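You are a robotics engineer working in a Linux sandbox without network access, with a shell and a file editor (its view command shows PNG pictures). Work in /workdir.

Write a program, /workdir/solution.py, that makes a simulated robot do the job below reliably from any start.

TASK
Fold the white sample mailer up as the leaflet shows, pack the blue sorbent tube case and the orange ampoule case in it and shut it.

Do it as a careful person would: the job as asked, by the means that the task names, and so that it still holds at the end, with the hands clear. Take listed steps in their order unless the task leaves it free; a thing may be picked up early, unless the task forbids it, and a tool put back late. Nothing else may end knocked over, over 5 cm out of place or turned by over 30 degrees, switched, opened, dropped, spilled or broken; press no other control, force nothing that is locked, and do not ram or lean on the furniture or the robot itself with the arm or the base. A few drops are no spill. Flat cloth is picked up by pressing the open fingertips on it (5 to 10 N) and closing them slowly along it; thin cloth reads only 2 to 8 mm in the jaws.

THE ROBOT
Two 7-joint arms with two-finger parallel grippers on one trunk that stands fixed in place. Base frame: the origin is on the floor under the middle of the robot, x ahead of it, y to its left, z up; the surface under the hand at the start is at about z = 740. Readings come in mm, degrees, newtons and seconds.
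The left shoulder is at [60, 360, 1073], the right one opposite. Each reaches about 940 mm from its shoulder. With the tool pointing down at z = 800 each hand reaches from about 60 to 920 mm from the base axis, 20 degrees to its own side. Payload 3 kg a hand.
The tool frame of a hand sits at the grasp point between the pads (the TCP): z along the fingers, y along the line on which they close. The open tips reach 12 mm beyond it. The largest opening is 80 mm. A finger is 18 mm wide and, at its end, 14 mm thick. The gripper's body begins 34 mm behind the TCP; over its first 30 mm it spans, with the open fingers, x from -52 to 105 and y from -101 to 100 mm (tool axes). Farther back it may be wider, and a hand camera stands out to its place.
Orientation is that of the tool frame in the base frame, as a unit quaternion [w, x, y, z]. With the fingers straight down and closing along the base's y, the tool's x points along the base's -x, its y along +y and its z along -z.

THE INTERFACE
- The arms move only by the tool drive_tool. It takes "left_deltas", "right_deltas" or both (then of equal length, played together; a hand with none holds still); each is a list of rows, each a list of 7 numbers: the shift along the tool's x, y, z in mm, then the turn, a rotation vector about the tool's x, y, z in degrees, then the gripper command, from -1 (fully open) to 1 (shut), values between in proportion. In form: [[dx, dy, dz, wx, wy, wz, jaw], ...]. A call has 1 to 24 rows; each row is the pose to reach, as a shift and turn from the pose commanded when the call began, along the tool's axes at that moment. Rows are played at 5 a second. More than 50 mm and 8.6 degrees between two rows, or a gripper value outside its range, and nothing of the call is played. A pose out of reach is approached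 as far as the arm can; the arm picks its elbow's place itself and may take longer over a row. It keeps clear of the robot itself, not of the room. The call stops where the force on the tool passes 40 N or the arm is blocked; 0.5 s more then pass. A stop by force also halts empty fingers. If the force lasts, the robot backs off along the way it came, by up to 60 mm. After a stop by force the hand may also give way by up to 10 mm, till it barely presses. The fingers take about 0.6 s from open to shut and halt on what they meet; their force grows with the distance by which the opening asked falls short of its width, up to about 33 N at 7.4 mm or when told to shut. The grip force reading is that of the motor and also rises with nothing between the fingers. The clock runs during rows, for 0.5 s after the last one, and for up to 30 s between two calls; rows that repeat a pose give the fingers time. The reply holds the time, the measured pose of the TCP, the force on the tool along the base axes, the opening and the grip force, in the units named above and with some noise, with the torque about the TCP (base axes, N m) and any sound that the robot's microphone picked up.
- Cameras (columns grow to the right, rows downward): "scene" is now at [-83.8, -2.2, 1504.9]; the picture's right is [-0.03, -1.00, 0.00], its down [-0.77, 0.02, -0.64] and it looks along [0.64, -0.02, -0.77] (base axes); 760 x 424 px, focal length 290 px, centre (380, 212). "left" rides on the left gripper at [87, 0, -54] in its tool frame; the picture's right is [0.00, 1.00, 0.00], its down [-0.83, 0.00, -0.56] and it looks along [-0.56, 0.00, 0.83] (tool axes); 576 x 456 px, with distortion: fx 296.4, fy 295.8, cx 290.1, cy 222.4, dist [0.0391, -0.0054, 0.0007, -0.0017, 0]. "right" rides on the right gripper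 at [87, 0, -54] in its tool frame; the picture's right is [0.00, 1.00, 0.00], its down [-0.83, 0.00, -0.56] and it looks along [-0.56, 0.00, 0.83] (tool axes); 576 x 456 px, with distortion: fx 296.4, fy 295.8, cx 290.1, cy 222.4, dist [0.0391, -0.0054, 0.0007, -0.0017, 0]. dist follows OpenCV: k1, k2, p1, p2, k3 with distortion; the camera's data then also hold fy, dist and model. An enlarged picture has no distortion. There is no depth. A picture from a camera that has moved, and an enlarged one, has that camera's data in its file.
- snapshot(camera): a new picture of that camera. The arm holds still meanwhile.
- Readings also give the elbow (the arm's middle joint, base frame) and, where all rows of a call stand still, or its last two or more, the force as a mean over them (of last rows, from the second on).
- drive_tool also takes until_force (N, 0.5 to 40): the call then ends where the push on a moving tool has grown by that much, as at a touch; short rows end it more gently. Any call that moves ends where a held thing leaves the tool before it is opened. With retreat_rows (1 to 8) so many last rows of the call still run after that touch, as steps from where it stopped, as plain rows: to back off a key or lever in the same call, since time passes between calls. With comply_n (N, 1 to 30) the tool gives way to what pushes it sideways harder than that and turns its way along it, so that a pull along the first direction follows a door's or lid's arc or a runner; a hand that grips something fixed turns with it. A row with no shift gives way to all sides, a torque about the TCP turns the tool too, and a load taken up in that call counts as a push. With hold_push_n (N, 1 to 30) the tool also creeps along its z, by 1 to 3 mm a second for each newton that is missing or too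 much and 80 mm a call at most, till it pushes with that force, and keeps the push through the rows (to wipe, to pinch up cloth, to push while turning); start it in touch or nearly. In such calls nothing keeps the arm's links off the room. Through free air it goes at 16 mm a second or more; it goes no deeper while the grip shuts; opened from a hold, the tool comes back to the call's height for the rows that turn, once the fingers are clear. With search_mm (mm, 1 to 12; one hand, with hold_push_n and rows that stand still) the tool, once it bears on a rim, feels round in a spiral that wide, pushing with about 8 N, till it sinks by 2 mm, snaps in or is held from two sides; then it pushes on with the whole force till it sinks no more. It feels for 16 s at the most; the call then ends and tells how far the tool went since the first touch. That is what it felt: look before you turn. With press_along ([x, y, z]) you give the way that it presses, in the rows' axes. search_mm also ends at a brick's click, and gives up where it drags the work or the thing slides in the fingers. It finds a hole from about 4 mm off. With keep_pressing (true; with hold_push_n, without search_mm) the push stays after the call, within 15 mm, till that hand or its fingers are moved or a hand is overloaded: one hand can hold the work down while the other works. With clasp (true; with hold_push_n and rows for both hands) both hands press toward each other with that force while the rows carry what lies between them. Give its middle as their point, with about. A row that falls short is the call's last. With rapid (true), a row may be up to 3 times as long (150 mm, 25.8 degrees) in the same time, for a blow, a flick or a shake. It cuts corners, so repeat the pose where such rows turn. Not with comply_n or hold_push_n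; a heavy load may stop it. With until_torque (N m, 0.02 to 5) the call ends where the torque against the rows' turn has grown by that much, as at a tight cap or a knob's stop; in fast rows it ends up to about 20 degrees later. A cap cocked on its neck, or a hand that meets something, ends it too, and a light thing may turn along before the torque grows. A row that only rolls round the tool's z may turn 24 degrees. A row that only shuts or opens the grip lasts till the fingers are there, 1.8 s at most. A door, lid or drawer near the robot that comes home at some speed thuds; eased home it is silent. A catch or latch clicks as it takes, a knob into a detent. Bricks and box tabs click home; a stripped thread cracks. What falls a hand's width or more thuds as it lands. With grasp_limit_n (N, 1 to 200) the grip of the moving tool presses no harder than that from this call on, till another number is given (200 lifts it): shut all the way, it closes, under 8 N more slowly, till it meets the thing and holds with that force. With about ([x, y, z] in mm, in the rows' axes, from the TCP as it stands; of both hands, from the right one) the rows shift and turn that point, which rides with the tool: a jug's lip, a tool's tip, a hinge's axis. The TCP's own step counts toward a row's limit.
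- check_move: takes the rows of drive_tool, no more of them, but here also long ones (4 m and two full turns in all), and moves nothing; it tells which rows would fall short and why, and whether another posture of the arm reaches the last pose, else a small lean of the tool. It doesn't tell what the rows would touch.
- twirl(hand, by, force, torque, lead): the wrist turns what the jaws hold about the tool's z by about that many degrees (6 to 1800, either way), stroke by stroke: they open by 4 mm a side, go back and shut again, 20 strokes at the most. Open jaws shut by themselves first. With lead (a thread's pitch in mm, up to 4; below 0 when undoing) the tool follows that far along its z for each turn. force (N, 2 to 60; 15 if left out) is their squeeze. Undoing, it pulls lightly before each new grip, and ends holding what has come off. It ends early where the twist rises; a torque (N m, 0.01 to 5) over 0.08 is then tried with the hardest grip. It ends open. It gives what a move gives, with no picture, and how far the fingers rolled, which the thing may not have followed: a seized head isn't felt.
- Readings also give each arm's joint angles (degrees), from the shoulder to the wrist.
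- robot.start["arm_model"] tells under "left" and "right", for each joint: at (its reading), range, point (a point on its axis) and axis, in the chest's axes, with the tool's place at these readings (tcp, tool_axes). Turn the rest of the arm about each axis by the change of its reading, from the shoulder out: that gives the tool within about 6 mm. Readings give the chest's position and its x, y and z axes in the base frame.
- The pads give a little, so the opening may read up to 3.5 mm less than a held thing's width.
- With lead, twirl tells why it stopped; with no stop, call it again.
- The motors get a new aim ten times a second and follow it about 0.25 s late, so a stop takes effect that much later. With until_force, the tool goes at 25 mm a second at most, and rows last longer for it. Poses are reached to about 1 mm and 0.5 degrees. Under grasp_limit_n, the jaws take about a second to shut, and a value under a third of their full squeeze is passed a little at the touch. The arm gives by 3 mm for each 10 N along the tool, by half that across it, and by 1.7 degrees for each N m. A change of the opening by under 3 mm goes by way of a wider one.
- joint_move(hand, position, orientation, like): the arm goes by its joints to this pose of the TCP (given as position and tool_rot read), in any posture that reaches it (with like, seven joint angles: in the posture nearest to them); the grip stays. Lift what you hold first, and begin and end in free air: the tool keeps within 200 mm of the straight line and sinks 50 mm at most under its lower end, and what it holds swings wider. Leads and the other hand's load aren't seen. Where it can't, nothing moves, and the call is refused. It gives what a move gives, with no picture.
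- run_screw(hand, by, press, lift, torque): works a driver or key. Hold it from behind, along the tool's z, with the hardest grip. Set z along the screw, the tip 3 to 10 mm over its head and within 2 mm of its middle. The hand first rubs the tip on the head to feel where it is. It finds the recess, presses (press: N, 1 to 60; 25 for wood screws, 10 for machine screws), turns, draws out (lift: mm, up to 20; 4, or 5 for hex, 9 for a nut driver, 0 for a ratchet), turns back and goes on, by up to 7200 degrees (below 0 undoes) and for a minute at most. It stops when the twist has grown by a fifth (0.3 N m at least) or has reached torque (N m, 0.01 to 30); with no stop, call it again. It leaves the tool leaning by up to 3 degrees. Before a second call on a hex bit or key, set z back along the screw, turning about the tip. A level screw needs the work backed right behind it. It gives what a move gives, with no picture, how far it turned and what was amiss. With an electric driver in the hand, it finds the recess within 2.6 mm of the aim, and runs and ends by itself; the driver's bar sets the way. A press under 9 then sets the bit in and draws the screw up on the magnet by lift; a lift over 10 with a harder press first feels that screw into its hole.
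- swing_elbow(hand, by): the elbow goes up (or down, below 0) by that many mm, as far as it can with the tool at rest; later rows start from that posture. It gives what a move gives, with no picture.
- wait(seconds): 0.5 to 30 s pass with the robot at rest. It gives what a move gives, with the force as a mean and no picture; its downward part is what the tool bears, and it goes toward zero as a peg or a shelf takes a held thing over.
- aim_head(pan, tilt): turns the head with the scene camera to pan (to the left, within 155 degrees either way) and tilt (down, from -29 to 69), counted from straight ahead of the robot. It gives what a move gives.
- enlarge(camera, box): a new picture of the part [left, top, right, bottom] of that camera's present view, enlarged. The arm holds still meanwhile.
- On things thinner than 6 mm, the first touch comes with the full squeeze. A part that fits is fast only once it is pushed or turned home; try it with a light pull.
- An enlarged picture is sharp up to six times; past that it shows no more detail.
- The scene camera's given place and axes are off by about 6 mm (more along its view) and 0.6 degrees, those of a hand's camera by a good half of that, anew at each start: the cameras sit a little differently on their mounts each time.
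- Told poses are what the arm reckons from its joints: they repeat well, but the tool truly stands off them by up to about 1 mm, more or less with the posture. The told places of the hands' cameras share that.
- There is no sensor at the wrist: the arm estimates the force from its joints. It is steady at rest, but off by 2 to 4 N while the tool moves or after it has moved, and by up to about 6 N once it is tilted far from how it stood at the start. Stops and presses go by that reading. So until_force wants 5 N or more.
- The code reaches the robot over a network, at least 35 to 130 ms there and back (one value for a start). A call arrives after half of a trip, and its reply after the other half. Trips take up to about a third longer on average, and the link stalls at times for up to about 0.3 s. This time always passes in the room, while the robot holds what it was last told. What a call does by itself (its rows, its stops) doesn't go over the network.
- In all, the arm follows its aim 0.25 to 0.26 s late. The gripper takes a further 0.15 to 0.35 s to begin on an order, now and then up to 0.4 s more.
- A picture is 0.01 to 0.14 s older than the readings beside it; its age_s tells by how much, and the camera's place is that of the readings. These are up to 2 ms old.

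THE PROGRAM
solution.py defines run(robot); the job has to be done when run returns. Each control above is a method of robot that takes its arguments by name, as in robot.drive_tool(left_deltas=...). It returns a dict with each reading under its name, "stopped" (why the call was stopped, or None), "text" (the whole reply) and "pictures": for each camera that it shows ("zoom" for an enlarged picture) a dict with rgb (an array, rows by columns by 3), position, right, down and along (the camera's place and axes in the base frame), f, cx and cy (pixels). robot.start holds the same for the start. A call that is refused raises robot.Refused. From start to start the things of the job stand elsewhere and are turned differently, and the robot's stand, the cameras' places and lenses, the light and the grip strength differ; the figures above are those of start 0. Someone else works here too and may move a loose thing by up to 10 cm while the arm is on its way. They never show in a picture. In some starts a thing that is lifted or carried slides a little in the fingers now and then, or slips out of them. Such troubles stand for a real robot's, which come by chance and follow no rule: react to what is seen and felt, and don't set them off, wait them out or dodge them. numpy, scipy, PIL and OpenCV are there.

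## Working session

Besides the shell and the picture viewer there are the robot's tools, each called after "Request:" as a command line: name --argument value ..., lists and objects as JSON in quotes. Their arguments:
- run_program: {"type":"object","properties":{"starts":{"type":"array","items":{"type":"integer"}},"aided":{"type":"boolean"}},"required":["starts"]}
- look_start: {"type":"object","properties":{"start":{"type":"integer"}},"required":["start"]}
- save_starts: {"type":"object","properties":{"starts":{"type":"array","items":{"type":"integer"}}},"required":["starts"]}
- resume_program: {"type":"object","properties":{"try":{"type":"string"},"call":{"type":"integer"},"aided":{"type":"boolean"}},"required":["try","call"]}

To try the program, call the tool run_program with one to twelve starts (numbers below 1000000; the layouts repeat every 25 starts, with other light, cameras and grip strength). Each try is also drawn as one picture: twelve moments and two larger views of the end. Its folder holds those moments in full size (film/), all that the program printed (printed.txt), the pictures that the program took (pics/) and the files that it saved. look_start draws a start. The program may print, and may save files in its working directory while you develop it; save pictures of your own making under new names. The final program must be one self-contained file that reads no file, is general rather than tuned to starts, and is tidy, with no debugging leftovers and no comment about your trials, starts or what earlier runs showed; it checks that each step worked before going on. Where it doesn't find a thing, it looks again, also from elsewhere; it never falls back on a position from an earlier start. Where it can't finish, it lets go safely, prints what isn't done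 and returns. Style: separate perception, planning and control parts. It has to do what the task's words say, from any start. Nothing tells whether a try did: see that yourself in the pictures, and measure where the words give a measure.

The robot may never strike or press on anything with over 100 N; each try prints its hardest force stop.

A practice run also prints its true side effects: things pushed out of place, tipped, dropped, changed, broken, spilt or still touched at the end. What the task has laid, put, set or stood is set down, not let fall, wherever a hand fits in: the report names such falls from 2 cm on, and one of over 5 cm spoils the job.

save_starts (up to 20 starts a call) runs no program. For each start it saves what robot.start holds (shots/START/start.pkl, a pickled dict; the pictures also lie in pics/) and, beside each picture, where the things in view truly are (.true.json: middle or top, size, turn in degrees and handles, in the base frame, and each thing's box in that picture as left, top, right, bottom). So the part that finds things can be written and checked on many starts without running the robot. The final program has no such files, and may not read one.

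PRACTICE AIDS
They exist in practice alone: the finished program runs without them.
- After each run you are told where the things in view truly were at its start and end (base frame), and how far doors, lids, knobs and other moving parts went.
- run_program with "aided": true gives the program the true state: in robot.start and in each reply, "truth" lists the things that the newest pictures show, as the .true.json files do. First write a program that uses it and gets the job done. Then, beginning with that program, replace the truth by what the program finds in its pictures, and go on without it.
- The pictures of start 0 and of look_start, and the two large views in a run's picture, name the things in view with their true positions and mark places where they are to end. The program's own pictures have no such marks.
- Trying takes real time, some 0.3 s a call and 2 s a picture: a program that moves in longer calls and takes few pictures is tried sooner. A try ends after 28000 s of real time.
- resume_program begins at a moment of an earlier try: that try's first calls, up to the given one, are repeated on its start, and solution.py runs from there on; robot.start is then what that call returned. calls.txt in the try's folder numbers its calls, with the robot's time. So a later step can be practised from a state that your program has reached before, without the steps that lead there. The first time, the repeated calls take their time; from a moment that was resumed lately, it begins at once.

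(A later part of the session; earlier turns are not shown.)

Request:
run_program --starts '[56,83,59,61,62,64,66,67,69,70,71,72]' --aided true

```text
start 56: the program ran to its end; ended at 918 s after 444 calls; force stops 0; side effects: none; picture: runs/054_start56/film.png
truly, at the start (base frame, mm): white sample mailer middle [611.0, -169.0, 741.0], turned -94.0 degrees; blue sorbent tube case middle [616.0, 188.0, 752.0], turned -2.0 degrees; white sample mailer inside top [615.0, -169.0, 743.0], turned -94.0 degrees; orange ampoule case middle [613.0, 104.0, 752.0], turned -2.0 degrees; grey post tray middle [614.0, 146.0, 744.0], turned -2.0 degrees; white sample mailer left inner wall middle [623.0, 19.0, 741.0], turned to 0.0 degrees (shut 90.0, open 0.0); white sample mailer left wall top middle [621.0, -14.0, 741.0], turned to 0.0 degrees (shut 90.0, open 0.0); white sample mailer left outer wall middle [619.0, -46.0, 741.0], turned to -0.0 degrees (shut 90.0, open 0.0); white sample mailer right front ear middle [521.0, -277.0, 741.0], turned to -0.0 degrees (shut 90.0, open 0.0); white sample mailer left front ear middle [536.0, -50.0, 741.0], turned to -0.0 degrees (shut 90.0, open 0.0); white sample mailer left back ear middle [700.0, -61.0, 741.0], turned to 0.0 degrees (shut 90.0, open 0.0); white sample mailer front wall middle [528.0, -164.0, 741.0], turned to 0.0 degrees (shut 90.0, open 0.0); white sample mailer right outer wall middle [602.0, -292.0, 741.0], turned to -0.0 degrees (shut 90.0, open 0.0); white sample mailer right wall top middle [600.0, -325.0, 741.0], turned to 0.0 degrees (shut 90.0, open 0.0); white sample mailer right inner wall middle [598.0, -357.0, 741.0], turned to 0.0 degrees (shut 90.0, open 0.0);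 white sample mailer left lid wing middle [783.0, -77.0, 741.0], turned to 0.0 degrees (shut 90.0, open 0.0)
truly, at the end (base frame, mm): white sample mailer middle [603.0, -205.0, 741.0], turned -92.0 degrees; blue sorbent tube case middle [607.0, -208.0, 751.0], turned 88.0 degrees; orange ampoule case middle [605.0, -207.0, 767.0], turned 88.0 degrees; white sample mailer right wall top middle [600.0, -295.0, 801.0], turned to 87.9 degrees (shut 90.0, open 0.0); white sample mailer right front ear middle [568.0, -294.0, 771.0], turned to 89.4 degrees (shut 90.0, open 0.0); white sample mailer right outer wall middle [600.0, -299.0, 771.0], turned to 89.5 degrees (shut 90.0, open 0.0); white sample mailer right inner wall middle [600.0, -292.0, 772.0], turned to 91.4 degrees (shut 90.0, open 0.0); white sample mailer right lid wing middle [605.0, -284.0, 777.0], turned to 97.8 degrees (shut 90.0, open 0.0); grey post tray middle [614.0, 146.0, 744.0], turned -2.0 degrees; white sample mailer front wall middle [548.0, -203.0, 771.0], turned to 87.7 degrees (shut 90.0, open 0.0); white sample mailer tuck flap middle [553.0, -204.0, 770.0], turned to 83.8 degrees (shut 90.0, open 0.0); white sample mailer lid middle [607.0, -205.0, 798.0], turned to 95.3 degrees (shut 90.0, open 0.0); white sample mailer back wall middle [658.0, -207.0, 771.0], turned to 87.1 degrees (shut 90.0, open 0.0)
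truly, parts that move: white sample mailer left inner wall turns from 90 (shut) to 0 (open) degrees: 0 at the start, 0 to 104.9 on the way, 91.9 at the end; white sample mailer left wall top turns from 90 (shut) to 0 (open) degrees: 0 at the start, 0 to 99.1 on the way, 87.4 at the end; white sample mailer left outer wall turns from 90 (shut) to 0 (open) degrees: -0 at the start, -0 to 90.4 on the way, 89.5 at the end; white sample mailer right front ear turns from 90 (shut) to 0 (open) degrees: -0 at the start, -9.7 to 148.9 on the way, 89.4 at the end; white sample mailer left front ear turns from 90 (shut) to 0 (open) degrees: -0 at the start, -9.7 to 148.8 on the way, 89.4 at the end; white sample mailer left back ear turns from 90 (shut) to 0 (open) degrees: 0 at the start, -33.4 to 146.1 on the way, 89.4 at the end; white sample mailer front wall turns from 90 (shut) to 0 (open) degrees: 0 at the start, 0 to 141.1 on the way, 87.7 at the end; white sample mailer right outer wall turns from 90 (shut) to 0 (open) degrees: -0 at the start, -0.2 to 90.5 on the way, 89.5 at the end
right side wall: the mailer is not where it was
[444] t=918 lid ok  F15 rt=88 B=87 L=95 T=84
real 1612

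start 83: the program ran to its end; ended at 944 s after 457 calls; force stops 0; side effects: none; picture: runs/054_start83/film.png
truly, at the start (base frame, mm): white sample mailer middle [468.0, -181.0, 741.0], turned -79.0 degrees; blue sorbent tube case middle [657.0, 95.0, 752.0], turned -132.0 degrees; white sample mailer inside top [472.0, -180.0, 743.0], turned -79.0 degrees; orange ampoule case middle [595.0, 152.0, 752.0], turned -132.0 degrees; grey post tray middle [626.0, 123.0, 744.0], turned -132.0 degrees; white sample mailer left inner wall middle [433.0, 4.0, 741.0], turned to 0.0 degrees (shut 90.0, open 0.0); white sample mailer left back ear middle [528.0, -54.0, 741.0], turned to 0.0 degrees (shut 90.0, open 0.0); white sample mailer left wall top middle [439.0, -28.0, 741.0], turned to 0.0 degrees (shut 90.0, open 0.0); white sample mailer left lid wing middle [612.0, -48.0, 741.0], turned to 0.0 degrees (shut 90.0, open 0.0); white sample mailer left outer wall middle [445.0, -60.0, 741.0], turned to -0.0 degrees (shut 90.0, open 0.0); white sample mailer right outer wall middle [491.0, -302.0, 741.0], turned to -0.0 degrees (shut 90.0, open 0.0); white sample mailer right wall top middle [497.0, -334.0, 741.0], turned to 0.0 degrees (shut 90.0, open 0.0); white sample mailer right inner wall middle [503.0, -366.0, 741.0], turned to 0.0 degrees (shut 90.0, open 0.0); white sample mailer right front ear middle [409.0, -308.0, 741.0], turned to -0.0 degrees (shut 90.0, open 0.0); white sample mailer right back ear middle [570.0, -277.0, 741.0], turned to 0.0 degrees (shut 90.0, open 0.0); white sample mailer left front ear middle [366.0, -85.0, 741.0], turned to -0.0 degrees (shut 90.0, open 0.0)
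truly, at the end (base frame, mm): white sample mailer middle [576.0, -164.0, 741.0], turned -91.0 degrees; blue sorbent tube case middle [581.0, -164.0, 751.0], turned -91.0 degrees; white sample mailer inside top [580.0, -165.0, 743.0], turned -91.0 degrees; orange ampoule case middle [581.0, -163.0, 767.0], turned -90.0 degrees; white sample mailer right wall top middle [575.0, -255.0, 801.0], turned to 86.9 degrees (shut 90.0, open 0.0); white sample mailer right front ear middle [543.0, -254.0, 771.0], turned to 89.4 degrees (shut 90.0, open 0.0); white sample mailer right outer wall middle [575.0, -258.0, 771.0], turned to 89.5 degrees (shut 90.0, open 0.0); white sample mailer right inner wall middle [575.0, -251.0, 772.0], turned to 92.4 degrees (shut 90.0, open 0.0); white sample mailer right lid wing middle [578.0, -244.0, 777.0], turned to 97.2 degrees (shut 90.0, open 0.0); grey post tray middle [626.0, 123.0, 744.0], turned -132.0 degrees; white sample mailer lid middle [579.0, -164.0, 798.0], turned to 93.4 degrees (shut 90.0, open 0.0); white sample mailer front wall middle [521.0, -164.0, 771.0], turned to 87.7 degrees (shut 90.0, open 0.0); white sample mailer tuck flap middle [526.0, -164.0, 770.0], turned to 85.9 degrees (shut 90.0, open 0.0)
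truly, parts that move: white sample mailer left inner wall turns from 90 (shut) to 0 (open) degrees: 0 at the start, 0 to 107.8 on the way, 94.1 at the end; white sample mailer left back ear turns from 90 (shut) to 0 (open) degrees: 0 at the start, -30.3 to 143.4 on the way, 89.5 at the end; white sample mailer left wall top turns from 90 (shut) to 0 (open) degrees: 0 at the start, 0 to 98.8 on the way, 85.2 at the end; white sample mailer left lid wing turns from 90 (shut) to 0 (open) degrees: 0 at the start, -0.3 to 172 on the way, 97.5 at the end; white sample mailer left outer wall turns from 90 (shut) to 0 (open) degrees: -0 at the start, -0 to 90.4 on the way, 89.5 at the end; white sample mailer right outer wall turns from 90 (shut) to 0 (open) degrees: -0 at the start, -0.3 to 90.4 on the way, 89.5 at the end; white sample mailer right wall top turns from 90 (shut) to 0 (open) degrees: 0 at the start, -0.6 to 88.7 on the way, 86.9 at the end; white sample mailer right inner wall turns from 90 (shut) to 0 (open) degrees: 0 at the start, 0 to 110.2 on the way, 92.4 at the end
[457] t=944 lid ok  F17 rt=87 ri=92 L=93 T=86
real 1575

start 59: the program ran to its end; ended at 949 s after 464 calls; force stops 1, the hardest at 40 N; side effects: none; picture: runs/054_start59/film.png
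truly, at the start (base frame, mm): white sample mailer middle [589.0, -195.0, 741.0], turned -106.0 degrees; blue sorbent tube case middle [642.0, 120.0, 752.0], turned -73.0 degrees; white sample mailer inside top [593.0, -196.0, 743.0], turned -106.0 degrees; orange ampoule case middle [561.0, 96.0, 752.0], turned -73.0 degrees; white sample mailer right back ear middle [637.0, -326.0, 741.0], turned to 0.0 degrees (shut 90.0, open 0.0); white sample mailer right outer wall middle [556.0, -313.0, 741.0], turned to -0.0 degrees (shut 90.0, open 0.0); white sample mailer right wall top middle [547.0, -345.0, 741.0], turned to 0.0 degrees (shut 90.0, open 0.0); white sample mailer back wall middle [669.0, -217.0, 741.0], turned to -0.0 degrees (shut 90.0, open 0.0); white sample mailer right inner wall middle [538.0, -376.0, 741.0], turned to 0.0 degrees (shut 90.0, open 0.0); white sample mailer right lid wing middle [721.0, -339.0, 741.0], turned to 0.0 degrees (shut 90.0, open 0.0); white sample mailer right front ear middle [479.0, -282.0, 741.0], turned to -0.0 degrees (shut 90.0, open 0.0); white sample mailer lid middle [748.0, -239.0, 741.0], turned to -0.0 degrees (shut 90.0, open 0.0); grey post tray middle [602.0, 108.0, 744.0], turned -73.0 degrees; white sample mailer front wall middle [509.0, -172.0, 741.0], turned to 0.0 degrees (shut 90.0, open 0.0); white sample mailer tuck flap middle [823.0, -261.0, 741.0], turned to -0.0 degrees (shut 90.0, open 0.0); white sample mailer left back ear middle [698.0, -108.0, 741.0], turned to 0.0 degrees (shut 90.0, open 0.0)
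truly, at the end (base frame, mm): white sample mailer middle [580.0, -142.0, 741.0], turned -90.0 degrees; blue sorbent tube case middle [584.0, -142.0, 751.0], turned -90.0 degrees; orange ampoule case middle [583.0, -142.0, 767.0], turned -91.0 degrees; white sample mailer right wall top middle [580.0, -232.0, 801.0], turned to 88.2 degrees (shut 90.0, open 0.0); white sample mailer right front ear middle [549.0, -232.0, 771.0], turned to 89.4 degrees (shut 90.0, open 0.0); white sample mailer right outer wall middle [580.0, -235.0, 771.0], turned to 89.5 degrees (shut 90.0, open 0.0); white sample mailer right inner wall middle [580.0, -228.0, 772.0], turned to 91.1 degrees (shut 90.0, open 0.0); white sample mailer right lid wing middle [585.0, -221.0, 777.0], turned to 97.6 degrees (shut 90.0, open 0.0); grey post tray middle [602.0, 108.0, 744.0], turned -73.0 degrees; white sample mailer front wall middle [525.0, -142.0, 771.0], turned to 87.7 degrees (shut 90.0, open 0.0); white sample mailer lid middle [585.0, -142.0, 798.0], turned to 95.3 degrees (shut 90.0, open 0.0); white sample mailer tuck flap middle [531.0, -142.0, 770.0], turned to 83.8 degrees (shut 90.0, open 0.0)
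truly, parts that move: white sample mailer right back ear turns from 90 (shut) to 0 (open) degrees: 0 at the start, -27.9 to 144.5 on the way, 89.4 at the end; white sample mailer right outer wall turns from 90 (shut) to 0 (open) degrees: -0 at the start, -0.1 to 90.5 on the way, 89.5 at the end; white sample mailer right wall top turns from 90 (shut) to 0 (open) degrees: 0 at the start, -0.4 to 89.1 on the way, 88.2 at the end; white sample mailer back wall turns from 90 (shut) to 0 (open) degrees: -0 at the start, -0.1 to 148.2 on the way, 83.9 at the end; white sample mailer right inner wall turns from 90 (shut) to 0 (open) degrees: 0 at the start, 0 to 110.8 on the way, 91.1 at the end; white sample mailer right lid wing turns from 90 (shut) to 0 (open) degrees: 0 at the start, -0.3 to 172 on the way, 97.6 at the end; white sample mailer right front ear turns from 90 (shut) to 0 (open) degrees: -0 at the start, -7.2 to 149.6 on the way, 89.4 at the end; white sample mailer lid turns from 90 (shut) to 0 (open) degrees: -0 at the start, -105.1 to 95.3 on the way, 95.3 at the end
front wall: the right arm was stopped (stopped in row 10 (right hand): the force on the tool passed its limit at 40 N (the readin)
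blue case: the left arm was stopped (stopped in row 2 (left hand): the force on the tool changed by as much as was asked; the c)
[464] t=948 lid ok  F20 L=95 T=84
real 1643

start 61: the program ran to its end; ended at 749 s after 373 calls; force stops 0; side effects: none; picture: runs/054_start61/film.png
truly, at the start (base frame, mm): white sample mailer middle [608.0, -311.0, 741.0], turned -167.0 degrees; blue sorbent tube case middle [604.0, 18.0, 752.0], turned -43.0 degrees; white sample mailer inside top [609.0, -315.0, 743.0], turned -167.0 degrees; orange ampoule case middle [546.0, -43.0, 752.0], turned -43.0 degrees; white sample mailer right wall top middle [456.0, -347.0, 741.0], turned to -0.0 degrees (shut 90.0, open 0.0); white sample mailer right inner wall middle [425.0, -354.0, 741.0], turned to -0.0 degrees (shut 90.0, open 0.0); white sample mailer right outer wall middle [488.0, -339.0, 741.0], turned to -0.0 degrees (shut 90.0, open 0.0); white sample mailer right front ear middle [479.0, -257.0, 741.0], turned to -0.0 degrees (shut 90.0, open 0.0); white sample mailer right back ear middle [517.0, -417.0, 741.0], turned to 0.0 degrees (shut 90.0, open 0.0); grey post tray middle [575.0, -12.0, 744.0], turned -43.0 degrees; white sample mailer front wall middle [589.0, -230.0, 741.0], turned to 0.0 degrees (shut 90.0, open 0.0); white sample mailer right lid wing middle [546.0, -496.0, 741.0], turned to 0.0 degrees (shut 90.0, open 0.0); white sample mailer back wall middle [627.0, -392.0, 741.0], turned to -0.0 degrees (shut 90.0, open 0.0); white sample mailer lid middle [646.0, -472.0, 741.0], turned to -0.0 degrees (shut 90.0, open 0.0); white sample mailer left front ear middle [700.0, -205.0, 741.0], turned to -0.0 degrees (shut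 90.0, open 0.0); white sample mailer left outer wall middle [728.0, -282.0, 741.0], turned to -0.0 degrees (shut 90.0, open 0.0)
truly, at the end (base frame, mm): white sample mailer middle [504.0, -350.0, 741.0], turned -80.0 degrees; blue sorbent tube case middle [604.0, 18.0, 752.0], turned -43.0 degrees; white sample mailer inside top [508.0, -350.0, 743.0], turned -80.0 degrees; orange ampoule case middle [546.0, -43.0, 752.0], turned -43.0 degrees; white sample mailer tuck flap middle [559.0, -341.0, 931.0], turned to 0.7 degrees (shut 90.0, open 0.0); white sample mailer right lid wing middle [576.0, -443.0, 853.0], turned to -0.5 degrees (shut 90.0, open 0.0); white sample mailer right wall top middle [519.0, -439.0, 801.0], turned to 89.9 degrees (shut 90.0, open 0.0); white sample mailer lid middle [559.0, -341.0, 853.0], turned to 0.1 degrees (shut 90.0, open 0.0); white sample mailer right front ear middle [488.0, -444.0, 770.0], turned to 89.4 degrees (shut 90.0, open 0.0); white sample mailer right outer wall middle [519.0, -443.0, 771.0], turned to 89.5 degrees (shut 90.0, open 0.0); white sample mailer right inner wall middle [518.0, -435.0, 772.0], turned to 89.4 degrees (shut 90.0, open 0.0); white sample mailer front wall middle [450.0, -359.0, 771.0], turned to 87.9 degrees (shut 90.0, open 0.0); white sample mailer left lid wing middle [541.0, -239.0, 853.0], turned to -0.2 degrees (shut 90.0, open 0.0); white sample mailer back wall middle [558.0, -341.0, 771.0], turned to 89.2 degrees (shut 90.0, open 0.0); white sample mailer left front ear middle [458.0, -266.0, 770.0], turned to 87.5 degrees (shut 90.0, open 0.0); white sample mailer left back ear middle [519.0, -254.0, 770.0], turned to 85.0 degrees (shut 90.0, open 0.0)
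truly, parts that move: white sample mailer right wall top turns from 90 (shut) to 0 (open) degrees: -0 at the start, -0.6 to 94.4 on the way, 89.9 at the end; white sample mailer right inner wall turns from 90 (shut) to 0 (open) degrees: -0 at the start, -0 to 107.5 on the way, 89.4 at the end; white sample mailer right outer wall turns from 90 (shut) to 0 (open) degrees: -0 at the start, -0.5 to 90.4 on the way, 89.5 at the end; white sample mailer right front ear turns from 90 (shut) to 0 (open) degrees: -0 at the start, -9.3 to 147.5 on the way, 89.4 at the end; white sample mailer right back ear turns from 90 (shut) to 0 (open) degrees: 0 at the start, -37.7 to 145.4 on the way, 89.5 at the end; white sample mailer front wall turns from 90 (shut) to 0 (open) degrees: 0 at the start, 0 to 140.9 on the way, 87.9 at the end; white sample mailer right lid wing turns from 90 (shut) to 0 (open) degrees: 0 at the start, -0.5 to 0.2 on the way, -0.5 at the end; white sample mailer back wall turns from 90 (shut) to 0 (open) degrees: -0 at the start, -0 to 150.4 on the way, 89.2 at the end
front wall: the left arm was stopped (out of reach, approached as far as the arm can: row 17 (row 17: the arm would meet the oth)
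front wall: the left arm was stopped (out of reach, approached as far as the arm can: row 1 (row 1: the arm would meet the other)
front wall: the left arm was stopped (out of reach, approached as far as the arm can: row 1 (row 1: the arm would meet the other)
left side wall: the left arm was stopped (out of reach, approached as far as the arm can: row 1 (row 1: joint 5, 6 at its end (1 is )
left side wall: the mailer is not seen in the shape that it should have
left side wall: the mailer is not seen in the shape that it should have
left side wall: the mailer is not seen in the shape that it should have
TROUBLE the left side wall failed four times
real 1359

start 62: the program ran to its end; ended at 947 s after 434 calls; force stops 0; side effects: none; picture: runs/054_start62/film.png
truly, at the start (base frame, mm): white sample mailer middle [565.0, -275.0, 741.0], turned -46.0 degrees; blue sorbent tube case middle [511.0, 80.0, 752.0], turned 150.0 degrees; white sample mailer inside top [568.0, -272.0, 743.0], turned -46.0 degrees; orange ampoule case middle [552.0, 153.0, 752.0], turned 150.0 degrees; white sample mailer front wall middle [505.0, -333.0, 741.0], turned to 0.0 degrees (shut 90.0, open 0.0); white sample mailer left front ear middle [427.0, -250.0, 741.0], turned to -0.0 degrees (shut 90.0, open 0.0); white sample mailer left outer wall middle [479.0, -186.0, 741.0], turned to -0.0 degrees (shut 90.0, open 0.0); white sample mailer right front ear middle [585.0, -414.0, 741.0], turned to -0.0 degrees (shut 90.0, open 0.0); white sample mailer left wall top middle [457.0, -163.0, 741.0], turned to 0.0 degrees (shut 90.0, open 0.0); white sample mailer back wall middle [625.0, -217.0, 741.0], turned to -0.0 degrees (shut 90.0, open 0.0);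 white sample mailer right outer wall middle [651.0, -363.0, 741.0], turned to -0.0 degrees (shut 90.0, open 0.0); white sample mailer left back ear middle [545.0, -136.0, 741.0], turned to 0.0 degrees (shut 90.0, open 0.0); white sample mailer left inner wall middle [434.0, -140.0, 741.0], turned to 0.0 degrees (shut 90.0, open 0.0); white sample mailer right wall top middle [673.0, -387.0, 741.0], turned to 0.0 degrees (shut 90.0, open 0.0); white sample mailer right back ear middle [703.0, -299.0, 741.0], turned to 0.0 degrees (shut 90.0, open 0.0); grey post tray middle [532.0, 117.0, 744.0], turned 150.0 degrees
truly, at the end (base frame, mm): white sample mailer middle [542.0, -143.0, 741.0], turned -90.0 degrees; blue sorbent tube case middle [546.0, -145.0, 751.0], turned 90.0 degrees; white sample mailer inside top [546.0, -143.0, 743.0], turned -90.0 degrees; orange ampoule case middle [546.0, -145.0, 767.0], turned 90.0 degrees; white sample mailer right wall top middle [542.0, -234.0, 801.0], turned to 87.2 degrees (shut 90.0, open 0.0); white sample mailer right front ear middle [510.0, -234.0, 771.0], turned to 89.4 degrees (shut 90.0, open 0.0); white sample mailer right outer wall middle [542.0, -237.0, 771.0], turned to 89.5 degrees (shut 90.0, open 0.0); grey post tray middle [532.0, 117.0, 744.0], turned 150.0 degrees; white sample mailer right inner wall middle [542.0, -230.0, 772.0], turned to 92.1 degrees (shut 90.0, open 0.0); white sample mailer right lid wing middle [546.0, -222.0, 777.0], turned to 98.4 degrees (shut 90.0, open 0.0); white sample mailer right back ear middle [573.0, -233.0, 771.0], turned to 89.4 degrees (shut 90.0, open 0.0); white sample mailer lid middle [546.0, -143.0, 798.0], turned to 94.9 degrees (shut 90.0, open 0.0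); white sample mailer front wall middle [486.0, -144.0, 771.0], turned to 87.6 degrees (shut 90.0, open 0.0); white sample mailer tuck flap middle [492.0, -144.0, 770.0], turned to 84.2 degrees (shut 90.0, open 0.0)
truly, parts that move: white sample mailer front wall turns from 90 (shut) to 0 (open) degrees: 0 at the start, 0 to 142.2 on the way, 87.6 at the end; white sample mailer left front ear turns from 90 (shut) to 0 (open) degrees: -0 at the start, -12.1 to 149.7 on the way, 89.4 at the end; white sample mailer left outer wall turns from 90 (shut) to 0 (open) degrees: -0 at the start, -0 to 90.4 on the way, 89.5 at the end; white sample mailer right front ear turns from 90 (shut) to 0 (open) degrees: -0 at the start, -12.1 to 151.1 on the way, 89.4 at the end; white sample mailer left wall top turns from 90 (shut) to 0 (open) degrees: 0 at the start, 0 to 98.6 on the way, 85.3 at the end; white sample mailer back wall turns from 90 (shut) to 0 (open) degrees: -0 at the start, -0 to 149.6 on the way, 84.3 at the end; white sample mailer right outer wall turns from 90 (shut) to 0 (open) degrees: -0 at the start, -0.2 to 90.4 on the way, 89.5 at the end; white sample mailer left back ear turns from 90 (shut) to 0 (open) degrees: 0 at the start, -34.5 to 146 on the way, 89.4 at the end
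[434] t=947 lid ok  F21 rt=87 ri=92 L=95 T=84
real 1643

start 64: the program ran to its end; ended at 942 s after 432 calls; force stops 1, the hardest at 40 N; side effects: none; picture: runs/054_start64/film.png
truly, at the start (base frame, mm): white sample mailer middle [552.0, -309.0, 741.0], turned -110.0 degrees; blue sorbent tube case middle [606.0, 127.0, 752.0], turned 73.0 degrees; white sample mailer inside top [555.0, -311.0, 743.0], turned -110.0 degrees; orange ampoule case middle [687.0, 102.0, 752.0], turned 73.0 degrees; white sample mailer front wall middle [474.0, -281.0, 741.0], turned to 0.0 degrees (shut 90.0, open 0.0); white sample mailer back wall middle [630.0, -338.0, 741.0], turned to -0.0 degrees (shut 90.0, open 0.0); white sample mailer right outer wall middle [509.0, -425.0, 741.0], turned to -0.0 degrees (shut 90.0, open 0.0); white sample mailer right front ear middle [435.0, -388.0, 741.0], turned to -0.0 degrees (shut 90.0, open 0.0); white sample mailer right back ear middle [590.0, -444.0, 741.0], turned to 0.0 degrees (shut 90.0, open 0.0); white sample mailer right wall top middle [498.0, -456.0, 741.0], turned to 0.0 degrees (shut 90.0, open 0.0); white sample mailer left outer wall middle [594.0, -194.0, 741.0], turned to -0.0 degrees (shut 90.0, open 0.0); white sample mailer left front ear middle [514.0, -174.0, 741.0], turned to -0.0 degrees (shut 90.0, open 0.0); white sample mailer left back ear middle [668.0, -231.0, 741.0], turned to 0.0 degrees (shut 90.0, open 0.0); white sample mailer right inner wall middle [487.0, -486.0, 741.0], turned to 0.0 degrees (shut 90.0, open 0.0); white sample mailer lid middle [707.0, -367.0, 741.0], turned to -0.0 degrees (shut 90.0, open 0.0); white sample mailer left wall top middle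 [606.0, -163.0, 741.0], turned to 0.0 degrees (shut 90.0, open 0.0)
truly, at the end (base frame, mm): white sample mailer middle [585.0, -224.0, 741.0], turned -89.0 degrees; blue sorbent tube case middle [588.0, -220.0, 751.0], turned 92.0 degrees; orange ampoule case middle [588.0, -222.0, 767.0], turned 92.0 degrees; white sample mailer right wall top middle [587.0, -314.0, 801.0], turned to 88.4 degrees (shut 90.0, open 0.0); white sample mailer right front ear middle [556.0, -315.0, 771.0], turned to 89.4 degrees (shut 90.0, open 0.0); white sample mailer right outer wall middle [587.0, -318.0, 771.0], turned to 89.5 degrees (shut 90.0, open 0.0); white sample mailer right inner wall middle [587.0, -311.0, 772.0], turned to 90.9 degrees (shut 90.0, open 0.0); white sample mailer right lid wing middle [590.0, -303.0, 777.0], turned to 97.7 degrees (shut 90.0, open 0.0); white sample mailer front wall middle [530.0, -226.0, 771.0], turned to 87.8 degrees (shut 90.0, open 0.0); white sample mailer tuck flap middle [535.0, -225.0, 770.0], turned to 86.0 degrees (shut 90.0, open 0.0); white sample mailer lid middle [588.0, -224.0, 798.0], turned to 93.3 degrees (shut 90.0, open 0.0); grey post tray middle [646.0, 115.0, 744.0], turned 73.0 degrees; white sample mailer back wall middle [640.0, -223.0, 771.0], turned to 89.2 degrees (shut 90.0, open 0.0); white sample mailer left wall top middle [583.0, -134.0, 801.0], turned to 87.8 degrees (shut 90.0, open 0.0)
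truly, parts that move: white sample mailer front wall turns from 90 (shut) to 0 (open) degrees: 0 at the start, 0 to 141 on the way, 87.8 at the end; white sample mailer back wall turns from 90 (shut) to 0 (open) degrees: -0 at the start, -0 to 149.4 on the way, 89.2 at the end; white sample mailer right outer wall turns from 90 (shut) to 0 (open) degrees: -0 at the start, -0 to 90.5 on the way, 89.5 at the end; white sample mailer right front ear turns from 90 (shut) to 0 (open) degrees: -0 at the start, -9.5 to 150.1 on the way, 89.4 at the end; white sample mailer right back ear turns from 90 (shut) to 0 (open) degrees: 0 at the start, -33.7 to 142.3 on the way, 89.5 at the end; white sample mailer right wall top turns from 90 (shut) to 0 (open) degrees: 0 at the start, -0.6 to 89.7 on the way, 88.4 at the end; white sample mailer left outer wall turns from 90 (shut) to 0 (open) degrees: -0 at the start, -0 to 90.5 on the way, 89.5 at the end; white sample mailer left front ear turns from 90 (shut) to 0 (open) degrees: -0 at the start, -9.5 to 149.2 on the way, 89.4 at the end
lid: the right arm was stopped (stopped in row 11 (left hand): the force on the tool passed its limit at 40 N (the reading)
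[407] t=869 lid no BAD F14 B=85 L=-64 lt=88 T=65 lw=97
[432] t=941 lid ok  F17 B=89 L=93 lt=88 T=86
real 1583

start 66: the program ran to its end; ended at 912 s after 436 calls; force stops 0; side effects: ampoule case was dropped, not set down; orange ampoule case was let fall 5 cm into its place; picture: runs/054_start66/film.png
truly, at the start (base frame, mm): white sample mailer middle [607.0, -187.0, 741.0], turned 161.0 degrees; blue sorbent tube case middle [688.0, 91.0, 752.0], turned -83.0 degrees; white sample mailer inside top [605.0, -191.0, 743.0], turned 161.0 degrees; orange ampoule case middle [604.0, 81.0, 752.0], turned -83.0 degrees; grey post tray middle [646.0, 86.0, 744.0], turned -83.0 degrees; white sample mailer right lid wing middle [455.0, -311.0, 741.0], turned to 0.0 degrees (shut 90.0, open 0.0); white sample mailer lid middle [553.0, -344.0, 741.0], turned to -0.0 degrees (shut 90.0, open 0.0); white sample mailer right back ear middle [473.0, -228.0, 741.0], turned to 0.0 degrees (shut 90.0, open 0.0); white sample mailer tuck flap middle [528.0, -418.0, 741.0], turned to -0.0 degrees (shut 90.0, open 0.0); white sample mailer back wall middle [580.0, -266.0, 741.0], turned to -0.0 degrees (shut 90.0, open 0.0); white sample mailer right front ear middle [525.0, -73.0, 741.0], turned to -0.0 degrees (shut 90.0, open 0.0); white sample mailer left lid wing middle [651.0, -377.0, 741.0], turned to 0.0 degrees (shut 90.0, open 0.0); white sample mailer right outer wall middle [490.0, -147.0, 741.0], turned to -0.0 degrees (shut 90.0, open 0.0); white sample mailer front wall middle [633.0, -108.0, 741.0], turned to 0.0 degrees (shut 90.0, open 0.0); white sample mailer right wall top middle [459.0, -137.0, 741.0], turned to 0.0 degrees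 (shut 90.0, open 0.0); white sample mailer left back ear middle [688.0, -301.0, 741.0], turned to 0.0 degrees (shut 90.0, open 0.0)
truly, at the end (base frame, mm): white sample mailer middle [576.0, -142.0, 741.0], turned -91.0 degrees; blue sorbent tube case middle [581.0, -140.0, 751.0], turned -91.0 degrees; white sample mailer inside top [580.0, -142.0, 743.0], turned -91.0 degrees; orange ampoule case middle [586.0, -144.0, 767.0], turned -91.0 degrees; white sample mailer right wall top middle [575.0, -232.0, 801.0], turned to 87.0 degrees (shut 90.0, open 0.0); white sample mailer right front ear middle [543.0, -231.0, 771.0], turned to 89.4 degrees (shut 90.0, open 0.0); white sample mailer right outer wall middle [575.0, -235.0, 771.0], turned to 89.5 degrees (shut 90.0, open 0.0); white sample mailer right inner wall middle [575.0, -228.0, 772.0], turned to 92.3 degrees (shut 90.0, open 0.0); white sample mailer right lid wing middle [579.0, -221.0, 777.0], turned to 98.6 degrees (shut 90.0, open 0.0); grey post tray middle [646.0, 86.0, 744.0], turned -83.0 degrees; white sample mailer lid middle [580.0, -142.0, 798.0], turned to 94.4 degrees (shut 90.0, open 0.0); white sample mailer front wall middle [521.0, -141.0, 771.0], turned to 87.6 degrees (shut 90.0, open 0.0); white sample mailer tuck flap middle [527.0, -141.0, 770.0], turned to 84.7 degrees (shut 90.0, open 0.0)
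truly, parts that move: white sample mailer right lid wing turns from 90 (shut) to 0 (open) degrees: 0 at the start, -0.3 to 172 on the way, 98.6 at the end; white sample mailer lid turns from 90 (shut) to 0 (open) degrees: -0 at the start, -104.9 to 94.5 on the way, 94.4 at the end; white sample mailer right back ear turns from 90 (shut) to 0 (open) degrees: 0 at the start, -35.2 to 143.5 on the way, 89.4 at the end; white sample mailer tuck flap turns from 90 (shut) to 0 (open) degrees: -0 at the start, -0 to 109.1 on the way, 84.7 at the end; white sample mailer back wall turns from 90 (shut) to 0 (open) degrees: -0 at the start, -0 to 149.8 on the way, 86.7 at the end; white sample mailer right front ear turns from 90 (shut) to 0 (open) degrees: -0 at the start, -9.6 to 149.9 on the way, 89.4 at the end; white sample mailer left lid wing turns from 90 (shut) to 0 (open) degrees: 0 at the start, -0.5 to 172 on the way, 97 at the end; white sample mailer right outer wall turns from 90 (shut) to 0 (open) degrees: -0 at the start, -0.1 to 90.5 on the way, 89.5 at the end
blue case: the left arm was stopped (stopped in row 2 (left hand): the force on the tool changed by as much as was asked; the c)
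orange case: the left arm was stopped (stopped in row 9 (left hand): the held thing left the tool; the commanded pose is now the )
[436] t=912 lid ok  F15 L=94 T=85 rt=87 ri=92
real 1537

start 67: the program ran to its end; ended at 898 s after 428 calls; force stops 0; side effects: none; picture: runs/054_start67/film.png
truly, at the start (base frame, mm): white sample mailer middle [765.0, -27.0, 741.0], turned 90.0 degrees; blue sorbent tube case middle [621.0, 294.0, 752.0], turned -8.0 degrees; white sample mailer inside top [761.0, -27.0, 743.0], turned 90.0 degrees; orange ampoule case middle [609.0, 211.0, 752.0], turned -8.0 degrees; white sample mailer left lid wing middle [599.0, -131.0, 741.0], turned to 0.0 degrees (shut 90.0, open 0.0); white sample mailer left back ear middle [683.0, -140.0, 741.0], turned to 0.0 degrees (shut 90.0, open 0.0); white sample mailer lid middle [600.0, -27.0, 741.0], turned to -0.0 degrees (shut 90.0, open 0.0); white sample mailer tuck flap middle [521.0, -27.0, 741.0], turned to -0.0 degrees (shut 90.0, open 0.0); white sample mailer back wall middle [681.0, -27.0, 741.0], turned to -0.0 degrees (shut 90.0, open 0.0); white sample mailer left outer wall middle [765.0, -150.0, 741.0], turned to -0.0 degrees (shut 90.0, open 0.0); white sample mailer left wall top middle [765.0, -183.0, 741.0], turned to 0.0 degrees (shut 90.0, open 0.0); white sample mailer left inner wall middle [765.0, -215.0, 741.0], turned to 0.0 degrees (shut 90.0, open 0.0); white sample mailer right lid wing middle [599.0, 77.0, 741.0], turned to 0.0 degrees (shut 90.0, open 0.0); white sample mailer right back ear middle [683.0, 87.0, 741.0], turned to 0.0 degrees (shut 90.0, open 0.0); grey post tray middle [615.0, 252.0, 744.0], turned -8.0 degrees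; white sample mailer left front ear middle [847.0, -140.0, 741.0], turned to -0.0 degrees (shut 90.0, open 0.0)
truly, at the end (base frame, mm): white sample mailer middle [607.0, -184.0, 741.0], turned -89.0 degrees; blue sorbent tube case middle [612.0, -181.0, 751.0], turned -89.0 degrees; orange ampoule case middle [612.0, -182.0, 767.0], turned -88.0 degrees; grey post tray middle [615.0, 252.0, 744.0], turned -8.0 degrees; white sample mailer right wall top middle [609.0, -274.0, 801.0], turned to 87.7 degrees (shut 90.0, open 0.0); white sample mailer right front ear middle [577.0, -274.0, 771.0], turned to 89.4 degrees (shut 90.0, open 0.0); white sample mailer right outer wall middle [609.0, -277.0, 771.0], turned to 89.5 degrees (shut 90.0, open 0.0); white sample mailer right inner wall middle [609.0, -270.0, 772.0], turned to 91.6 degrees (shut 90.0, open 0.0); white sample mailer right lid wing middle [612.0, -263.0, 777.0], turned to 97.3 degrees (shut 90.0, open 0.0); white sample mailer right back ear middle [640.0, -273.0, 770.0], turned to 89.5 degrees (shut 90.0, open 0.0); white sample mailer front wall middle [552.0, -185.0, 771.0], turned to 87.8 degrees (shut 90.0, open 0.0); white sample mailer tuck flap middle [557.0, -185.0, 770.0], turned to 85.2 degrees (shut 90.0, open 0.0); white sample mailer lid middle [610.0, -183.0, 798.0], turned to 94.0 degrees (shut 90.0, open 0.0)
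truly, parts that move: white sample mailer left lid wing turns from 90 (shut) to 0 (open) degrees: 0 at the start, -0.3 to 172 on the way, 97.6 at the end; white sample mailer left back ear turns from 90 (shut) to 0 (open) degrees: 0 at the start, -30 to 144.8 on the way, 89.5 at the end; white sample mailer lid turns from 90 (shut) to 0 (open) degrees: -0 at the start, -104.7 to 94.1 on the way, 94 at the end; white sample mailer tuck flap turns from 90 (shut) to 0 (open) degrees: -0 at the start, -0 to 108.7 on the way, 85.2 at the end; white sample mailer back wall turns from 90 (shut) to 0 (open) degrees: -0 at the start, -0.1 to 148.6 on the way, 87 at the end; white sample mailer left outer wall turns from 90 (shut) to 0 (open) degrees: -0 at the start, -0 to 90.4 on the way, 89.5 at the end; white sample mailer left wall top turns from 90 (shut) to 0 (open) degrees: 0 at the start, 0 to 98.9 on the way, 86.8 at the end; white sample mailer left inner wall turns from 90 (shut) to 0 (open) degrees: 0 at the start, 0 to 106 on the way, 92.5 at the end
[428] t=898 lid ok  F16 L=94 T=85 rt=88
real 1533

start 69: the program ran to its end; ended at 886 s after 423 calls; force stops 0; side effects: none; picture: runs/054_start69/film.png
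truly, at the start (base frame, mm): white sample mailer middle [693.0, -111.0, 741.0], turned 126.0 degrees; blue sorbent tube case middle [621.0, 149.0, 752.0], turned 166.0 degrees; white sample mailer inside top [690.0, -113.0, 743.0], turned 126.0 degrees; orange ampoule case middle [642.0, 230.0, 752.0], turned 166.0 degrees; grey post tray middle [632.0, 190.0, 744.0], turned 166.0 degrees; white sample mailer right inner wall middle [584.0, 42.0, 741.0], turned to 0.0 degrees (shut 90.0, open 0.0); white sample mailer right wall top middle [603.0, 16.0, 741.0], turned to 0.0 degrees (shut 90.0, open 0.0); white sample mailer left lid wing middle [619.0, -292.0, 741.0], turned to 0.0 degrees (shut 90.0, open 0.0); white sample mailer right front ear middle [694.0, 29.0, 741.0], turned to -0.0 degrees (shut 90.0, open 0.0); white sample mailer left back ear middle [693.0, -251.0, 741.0], turned to 0.0 degrees (shut 90.0, open 0.0); white sample mailer lid middle [559.0, -207.0, 741.0], turned to -0.0 degrees (shut 90.0, open 0.0); white sample mailer right outer wall middle [622.0, -11.0, 741.0], turned to -0.0 degrees (shut 90.0, open 0.0); white sample mailer back wall middle [625.0, -160.0, 741.0], turned to -0.0 degrees (shut 90.0, open 0.0); white sample mailer tuck flap middle [495.0, -253.0, 741.0], turned to -0.0 degrees (shut 90.0, open 0.0); white sample mailer left outer wall middle [765.0, -211.0, 741.0], turned to -0.0 degrees (shut 90.0, open 0.0); white sample mailer left wall top middle [784.0, -238.0, 741.0], turned to 0.0 degrees (shut 90.0, open 0.0)
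truly, at the end (base frame, mm): white sample mailer middle [599.0, -186.0, 741.0], turned -94.0 degrees; blue sorbent tube case middle [603.0, -187.0, 751.0], turned 86.0 degrees; orange ampoule case middle [602.0, -186.0, 767.0], turned 86.0 degrees; white sample mailer right wall top middle [593.0, -276.0, 801.0], turned to 87.2 degrees (shut 90.0, open 0.0); white sample mailer right front ear middle [562.0, -274.0, 771.0], turned to 89.4 degrees (shut 90.0, open 0.0); white sample mailer right outer wall middle [593.0, -279.0, 771.0], turned to 89.5 degrees (shut 90.0, open 0.0); white sample mailer right inner wall middle [593.0, -272.0, 772.0], turned to 92.1 degrees (shut 90.0, open 0.0); white sample mailer right lid wing middle [599.0, -265.0, 777.0], turned to 97.8 degrees (shut 90.0, open 0.0); grey post tray middle [632.0, 190.0, 744.0], turned 166.0 degrees; white sample mailer right back ear middle [625.0, -278.0, 771.0], turned to 89.4 degrees (shut 90.0, open 0.0); white sample mailer front wall middle [544.0, -182.0, 771.0], turned to 87.8 degrees (shut 90.0, open 0.0); white sample mailer lid middle [603.0, -186.0, 798.0], turned to 95.3 degrees (shut 90.0, open 0.0); white sample mailer tuck flap middle [550.0, -183.0, 770.0], turned to 83.7 degrees (shut 90.0, open 0.0)
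truly, parts that move: white sample mailer right inner wall turns from 90 (shut) to 0 (open) degrees: 0 at the start, 0 to 108.4 on the way, 92.1 at the end; white sample mailer right wall top turns from 90 (shut) to 0 (open) degrees: 0 at the start, -0.4 to 90 on the way, 87.2 at the end; white sample mailer left lid wing turns from 90 (shut) to 0 (open) degrees: 0 at the start, -0.3 to 172 on the way, 97.2 at the end; white sample mailer right front ear turns from 90 (shut) to 0 (open) degrees: -0 at the start, -9.2 to 150 on the way, 89.4 at the end; white sample mailer left back ear turns from 90 (shut) to 0 (open) degrees: 0 at the start, -33.9 to 143.8 on the way, 89.4 at the end; white sample mailer lid turns from 90 (shut) to 0 (open) degrees: -0 at the start, -104.8 to 95.3 on the way, 95.3 at the end; white sample mailer right outer wall turns from 90 (shut) to 0 (open) degrees: -0 at the start, -0.2 to 90.4 on the way, 89.5 at the end; white sample mailer back wall turns from 90 (shut) to 0 (open) degrees: -0 at the start, -0 to 149.5 on the way, 86.8 at the end
[423] t=886 lid ok  F13 L=95 T=84 ri=92 rt=87
real 1498

start 70: the program ran to its end; ended at 913 s after 441 calls; force stops 0; side effects: none; picture: runs/054_start70/film.png
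truly, at the start (base frame, mm): white sample mailer middle [624.0, -288.0, 741.0], turned -122.0 degrees; blue sorbent tube case middle [645.0, 141.0, 752.0], turned 48.0 degrees; white sample mailer inside top [627.0, -290.0, 743.0], turned -122.0 degrees; orange ampoule case middle [707.0, 84.0, 752.0], turned 48.0 degrees; grey post tray middle [676.0, 112.0, 744.0], turned 48.0 degrees; white sample mailer right front ear middle [494.0, -341.0, 741.0], turned to -0.0 degrees (shut 90.0, open 0.0); white sample mailer right wall top middle [541.0, -420.0, 741.0], turned to 0.0 degrees (shut 90.0, open 0.0); white sample mailer right inner wall middle [524.0, -447.0, 741.0], turned to 0.0 degrees (shut 90.0, open 0.0); white sample mailer right outer wall middle [559.0, -392.0, 741.0], turned to -0.0 degrees (shut 90.0, open 0.0); white sample mailer front wall middle [553.0, -244.0, 741.0], turned to 0.0 degrees (shut 90.0, open 0.0); white sample mailer right back ear middle [634.0, -427.0, 741.0], turned to 0.0 degrees (shut 90.0, open 0.0); white sample mailer left front ear middle [614.0, -148.0, 741.0], turned to -0.0 degrees (shut 90.0, open 0.0); white sample mailer left inner wall middle [723.0, -128.0, 741.0], turned to 0.0 degrees (shut 90.0, open 0.0); white sample mailer left wall top middle [706.0, -155.0, 741.0], turned to 0.0 degrees (shut 90.0, open 0.0); white sample mailer back wall middle [695.0, -332.0, 741.0], turned to -0.0 degrees (shut 90.0, open 0.0); white sample mailer left outer wall middle [689.0, -183.0, 741.0], turned to -0.0 degrees (shut 90.0, open 0.0)
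truly, at the end (base frame, mm): white sample mailer middle [562.0, -223.0, 741.0], turned -90.0 degrees; blue sorbent tube case middle [567.0, -221.0, 751.0], turned 90.0 degrees; white sample mailer inside top [566.0, -223.0, 743.0], turned -90.0 degrees; orange ampoule case middle [567.0, -220.0, 767.0], turned 90.0 degrees; white sample mailer right wall top middle [561.0, -313.0, 801.0], turned to 88.6 degrees (shut 90.0, open 0.0); white sample mailer right front ear middle [530.0, -313.0, 771.0], turned to 89.4 degrees (shut 90.0, open 0.0); white sample mailer right outer wall middle [561.0, -316.0, 771.0], turned to 89.5 degrees (shut 90.0, open 0.0); white sample mailer right inner wall middle [561.0, -309.0, 772.0], turned to 90.7 degrees (shut 90.0, open 0.0); white sample mailer right lid wing middle [566.0, -302.0, 777.0], turned to 96.7 degrees (shut 90.0, open 0.0); white sample mailer lid middle [566.0, -223.0, 798.0], turned to 95.1 degrees (shut 90.0, open 0.0); white sample mailer front wall middle [506.0, -222.0, 771.0], turned to 87.7 degrees (shut 90.0, open 0.0); white sample mailer tuck flap middle [512.0, -223.0, 770.0], turned to 83.9 degrees (shut 90.0, open 0.0); white sample mailer back wall middle [617.0, -223.0, 771.0], turned to 87.1 degrees (shut 90.0, open 0.0); white sample mailer left wall top middle [562.0, -133.0, 801.0], turned to 87.4 degrees (shut 90.0, open 0.0); grey post tray middle [676.0, 112.0, 744.0], turned 48.0 degrees; white sample mailer left lid wing middle [567.0, -143.0, 777.0], turned to 96.7 degrees (shut 90.0, open 0.0)
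truly, parts that move: white sample mailer right front ear turns from 90 (shut) to 0 (open) degrees: -0 at the start, -12.1 to 149.7 on the way, 89.4 at the end; white sample mailer right wall top turns from 90 (shut) to 0 (open) degrees: 0 at the start, -0.5 to 90.5 on the way, 88.6 at the end; white sample mailer right inner wall turns from 90 (shut) to 0 (open) degrees: 0 at the start, 0 to 106.4 on the way, 90.7 at the end; white sample mailer right outer wall turns from 90 (shut) to 0 (open) degrees: -0 at the start, -0.3 to 90.5 on the way, 89.5 at the end; white sample mailer front wall turns from 90 (shut) to 0 (open) degrees: 0 at the start, 0 to 142.2 on the way, 87.7 at the end; white sample mailer right back ear turns from 90 (shut) to 0 (open) degrees: 0 at the start, -32.8 to 144 on the way, 89.4 at the end; white sample mailer left front ear turns from 90 (shut) to 0 (open) degrees: -0 at the start, -12.1 to 150 on the way, 89.4 at the end; white sample mailer left inner wall turns from 90 (shut) to 0 (open) degrees: 0 at the start, 0 to 106.4 on the way, 91.9 at the end
[441] t=912 lid ok  F21 B=87 rw=97 L=95 lt=87 T=84
real 1522

start 71: the program ran to its end; ended at 903 s after 430 calls; force stops 0; side effects: none; picture: runs/054_start71/film.png
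truly, at the start (base frame, mm): white sample mailer middle [697.0, -269.0, 741.0], turned 148.0 degrees; blue sorbent tube case middle [807.0, 69.0, 752.0], turned -114.0 degrees; white sample mailer inside top [694.0, -272.0, 743.0], turned 148.0 degrees; orange ampoule case middle [730.0, 102.0, 752.0], turned -114.0 degrees; white sample mailer back wall middle [652.0, -339.0, 741.0], turned to -0.0 degrees (shut 90.0, open 0.0); white sample mailer right back ear middle [557.0, -277.0, 741.0], turned to 0.0 degrees (shut 90.0, open 0.0); white sample mailer right lid wing middle [520.0, -353.0, 741.0], turned to 0.0 degrees (shut 90.0, open 0.0); white sample mailer lid middle [608.0, -408.0, 741.0], turned to -0.0 degrees (shut 90.0, open 0.0); grey post tray middle [769.0, 85.0, 744.0], turned -114.0 degrees; white sample mailer right outer wall middle [593.0, -203.0, 741.0], turned to -0.0 degrees (shut 90.0, open 0.0); white sample mailer tuck flap middle [566.0, -474.0, 741.0], turned to -0.0 degrees (shut 90.0, open 0.0); white sample mailer right wall top middle [565.0, -185.0, 741.0], turned to 0.0 degrees (shut 90.0, open 0.0); white sample mailer left lid wing middle [695.0, -464.0, 741.0], turned to 0.0 degrees (shut 90.0, open 0.0); white sample mailer left back ear middle [749.0, -399.0, 741.0], turned to 0.0 degrees (shut 90.0, open 0.0); white sample mailer right inner wall middle [538.0, -168.0, 741.0], turned to 0.0 degrees (shut 90.0, open 0.0); white sample mailer right front ear middle [645.0, -138.0, 741.0], turned to -0.0 degrees (shut 90.0, open 0.0)
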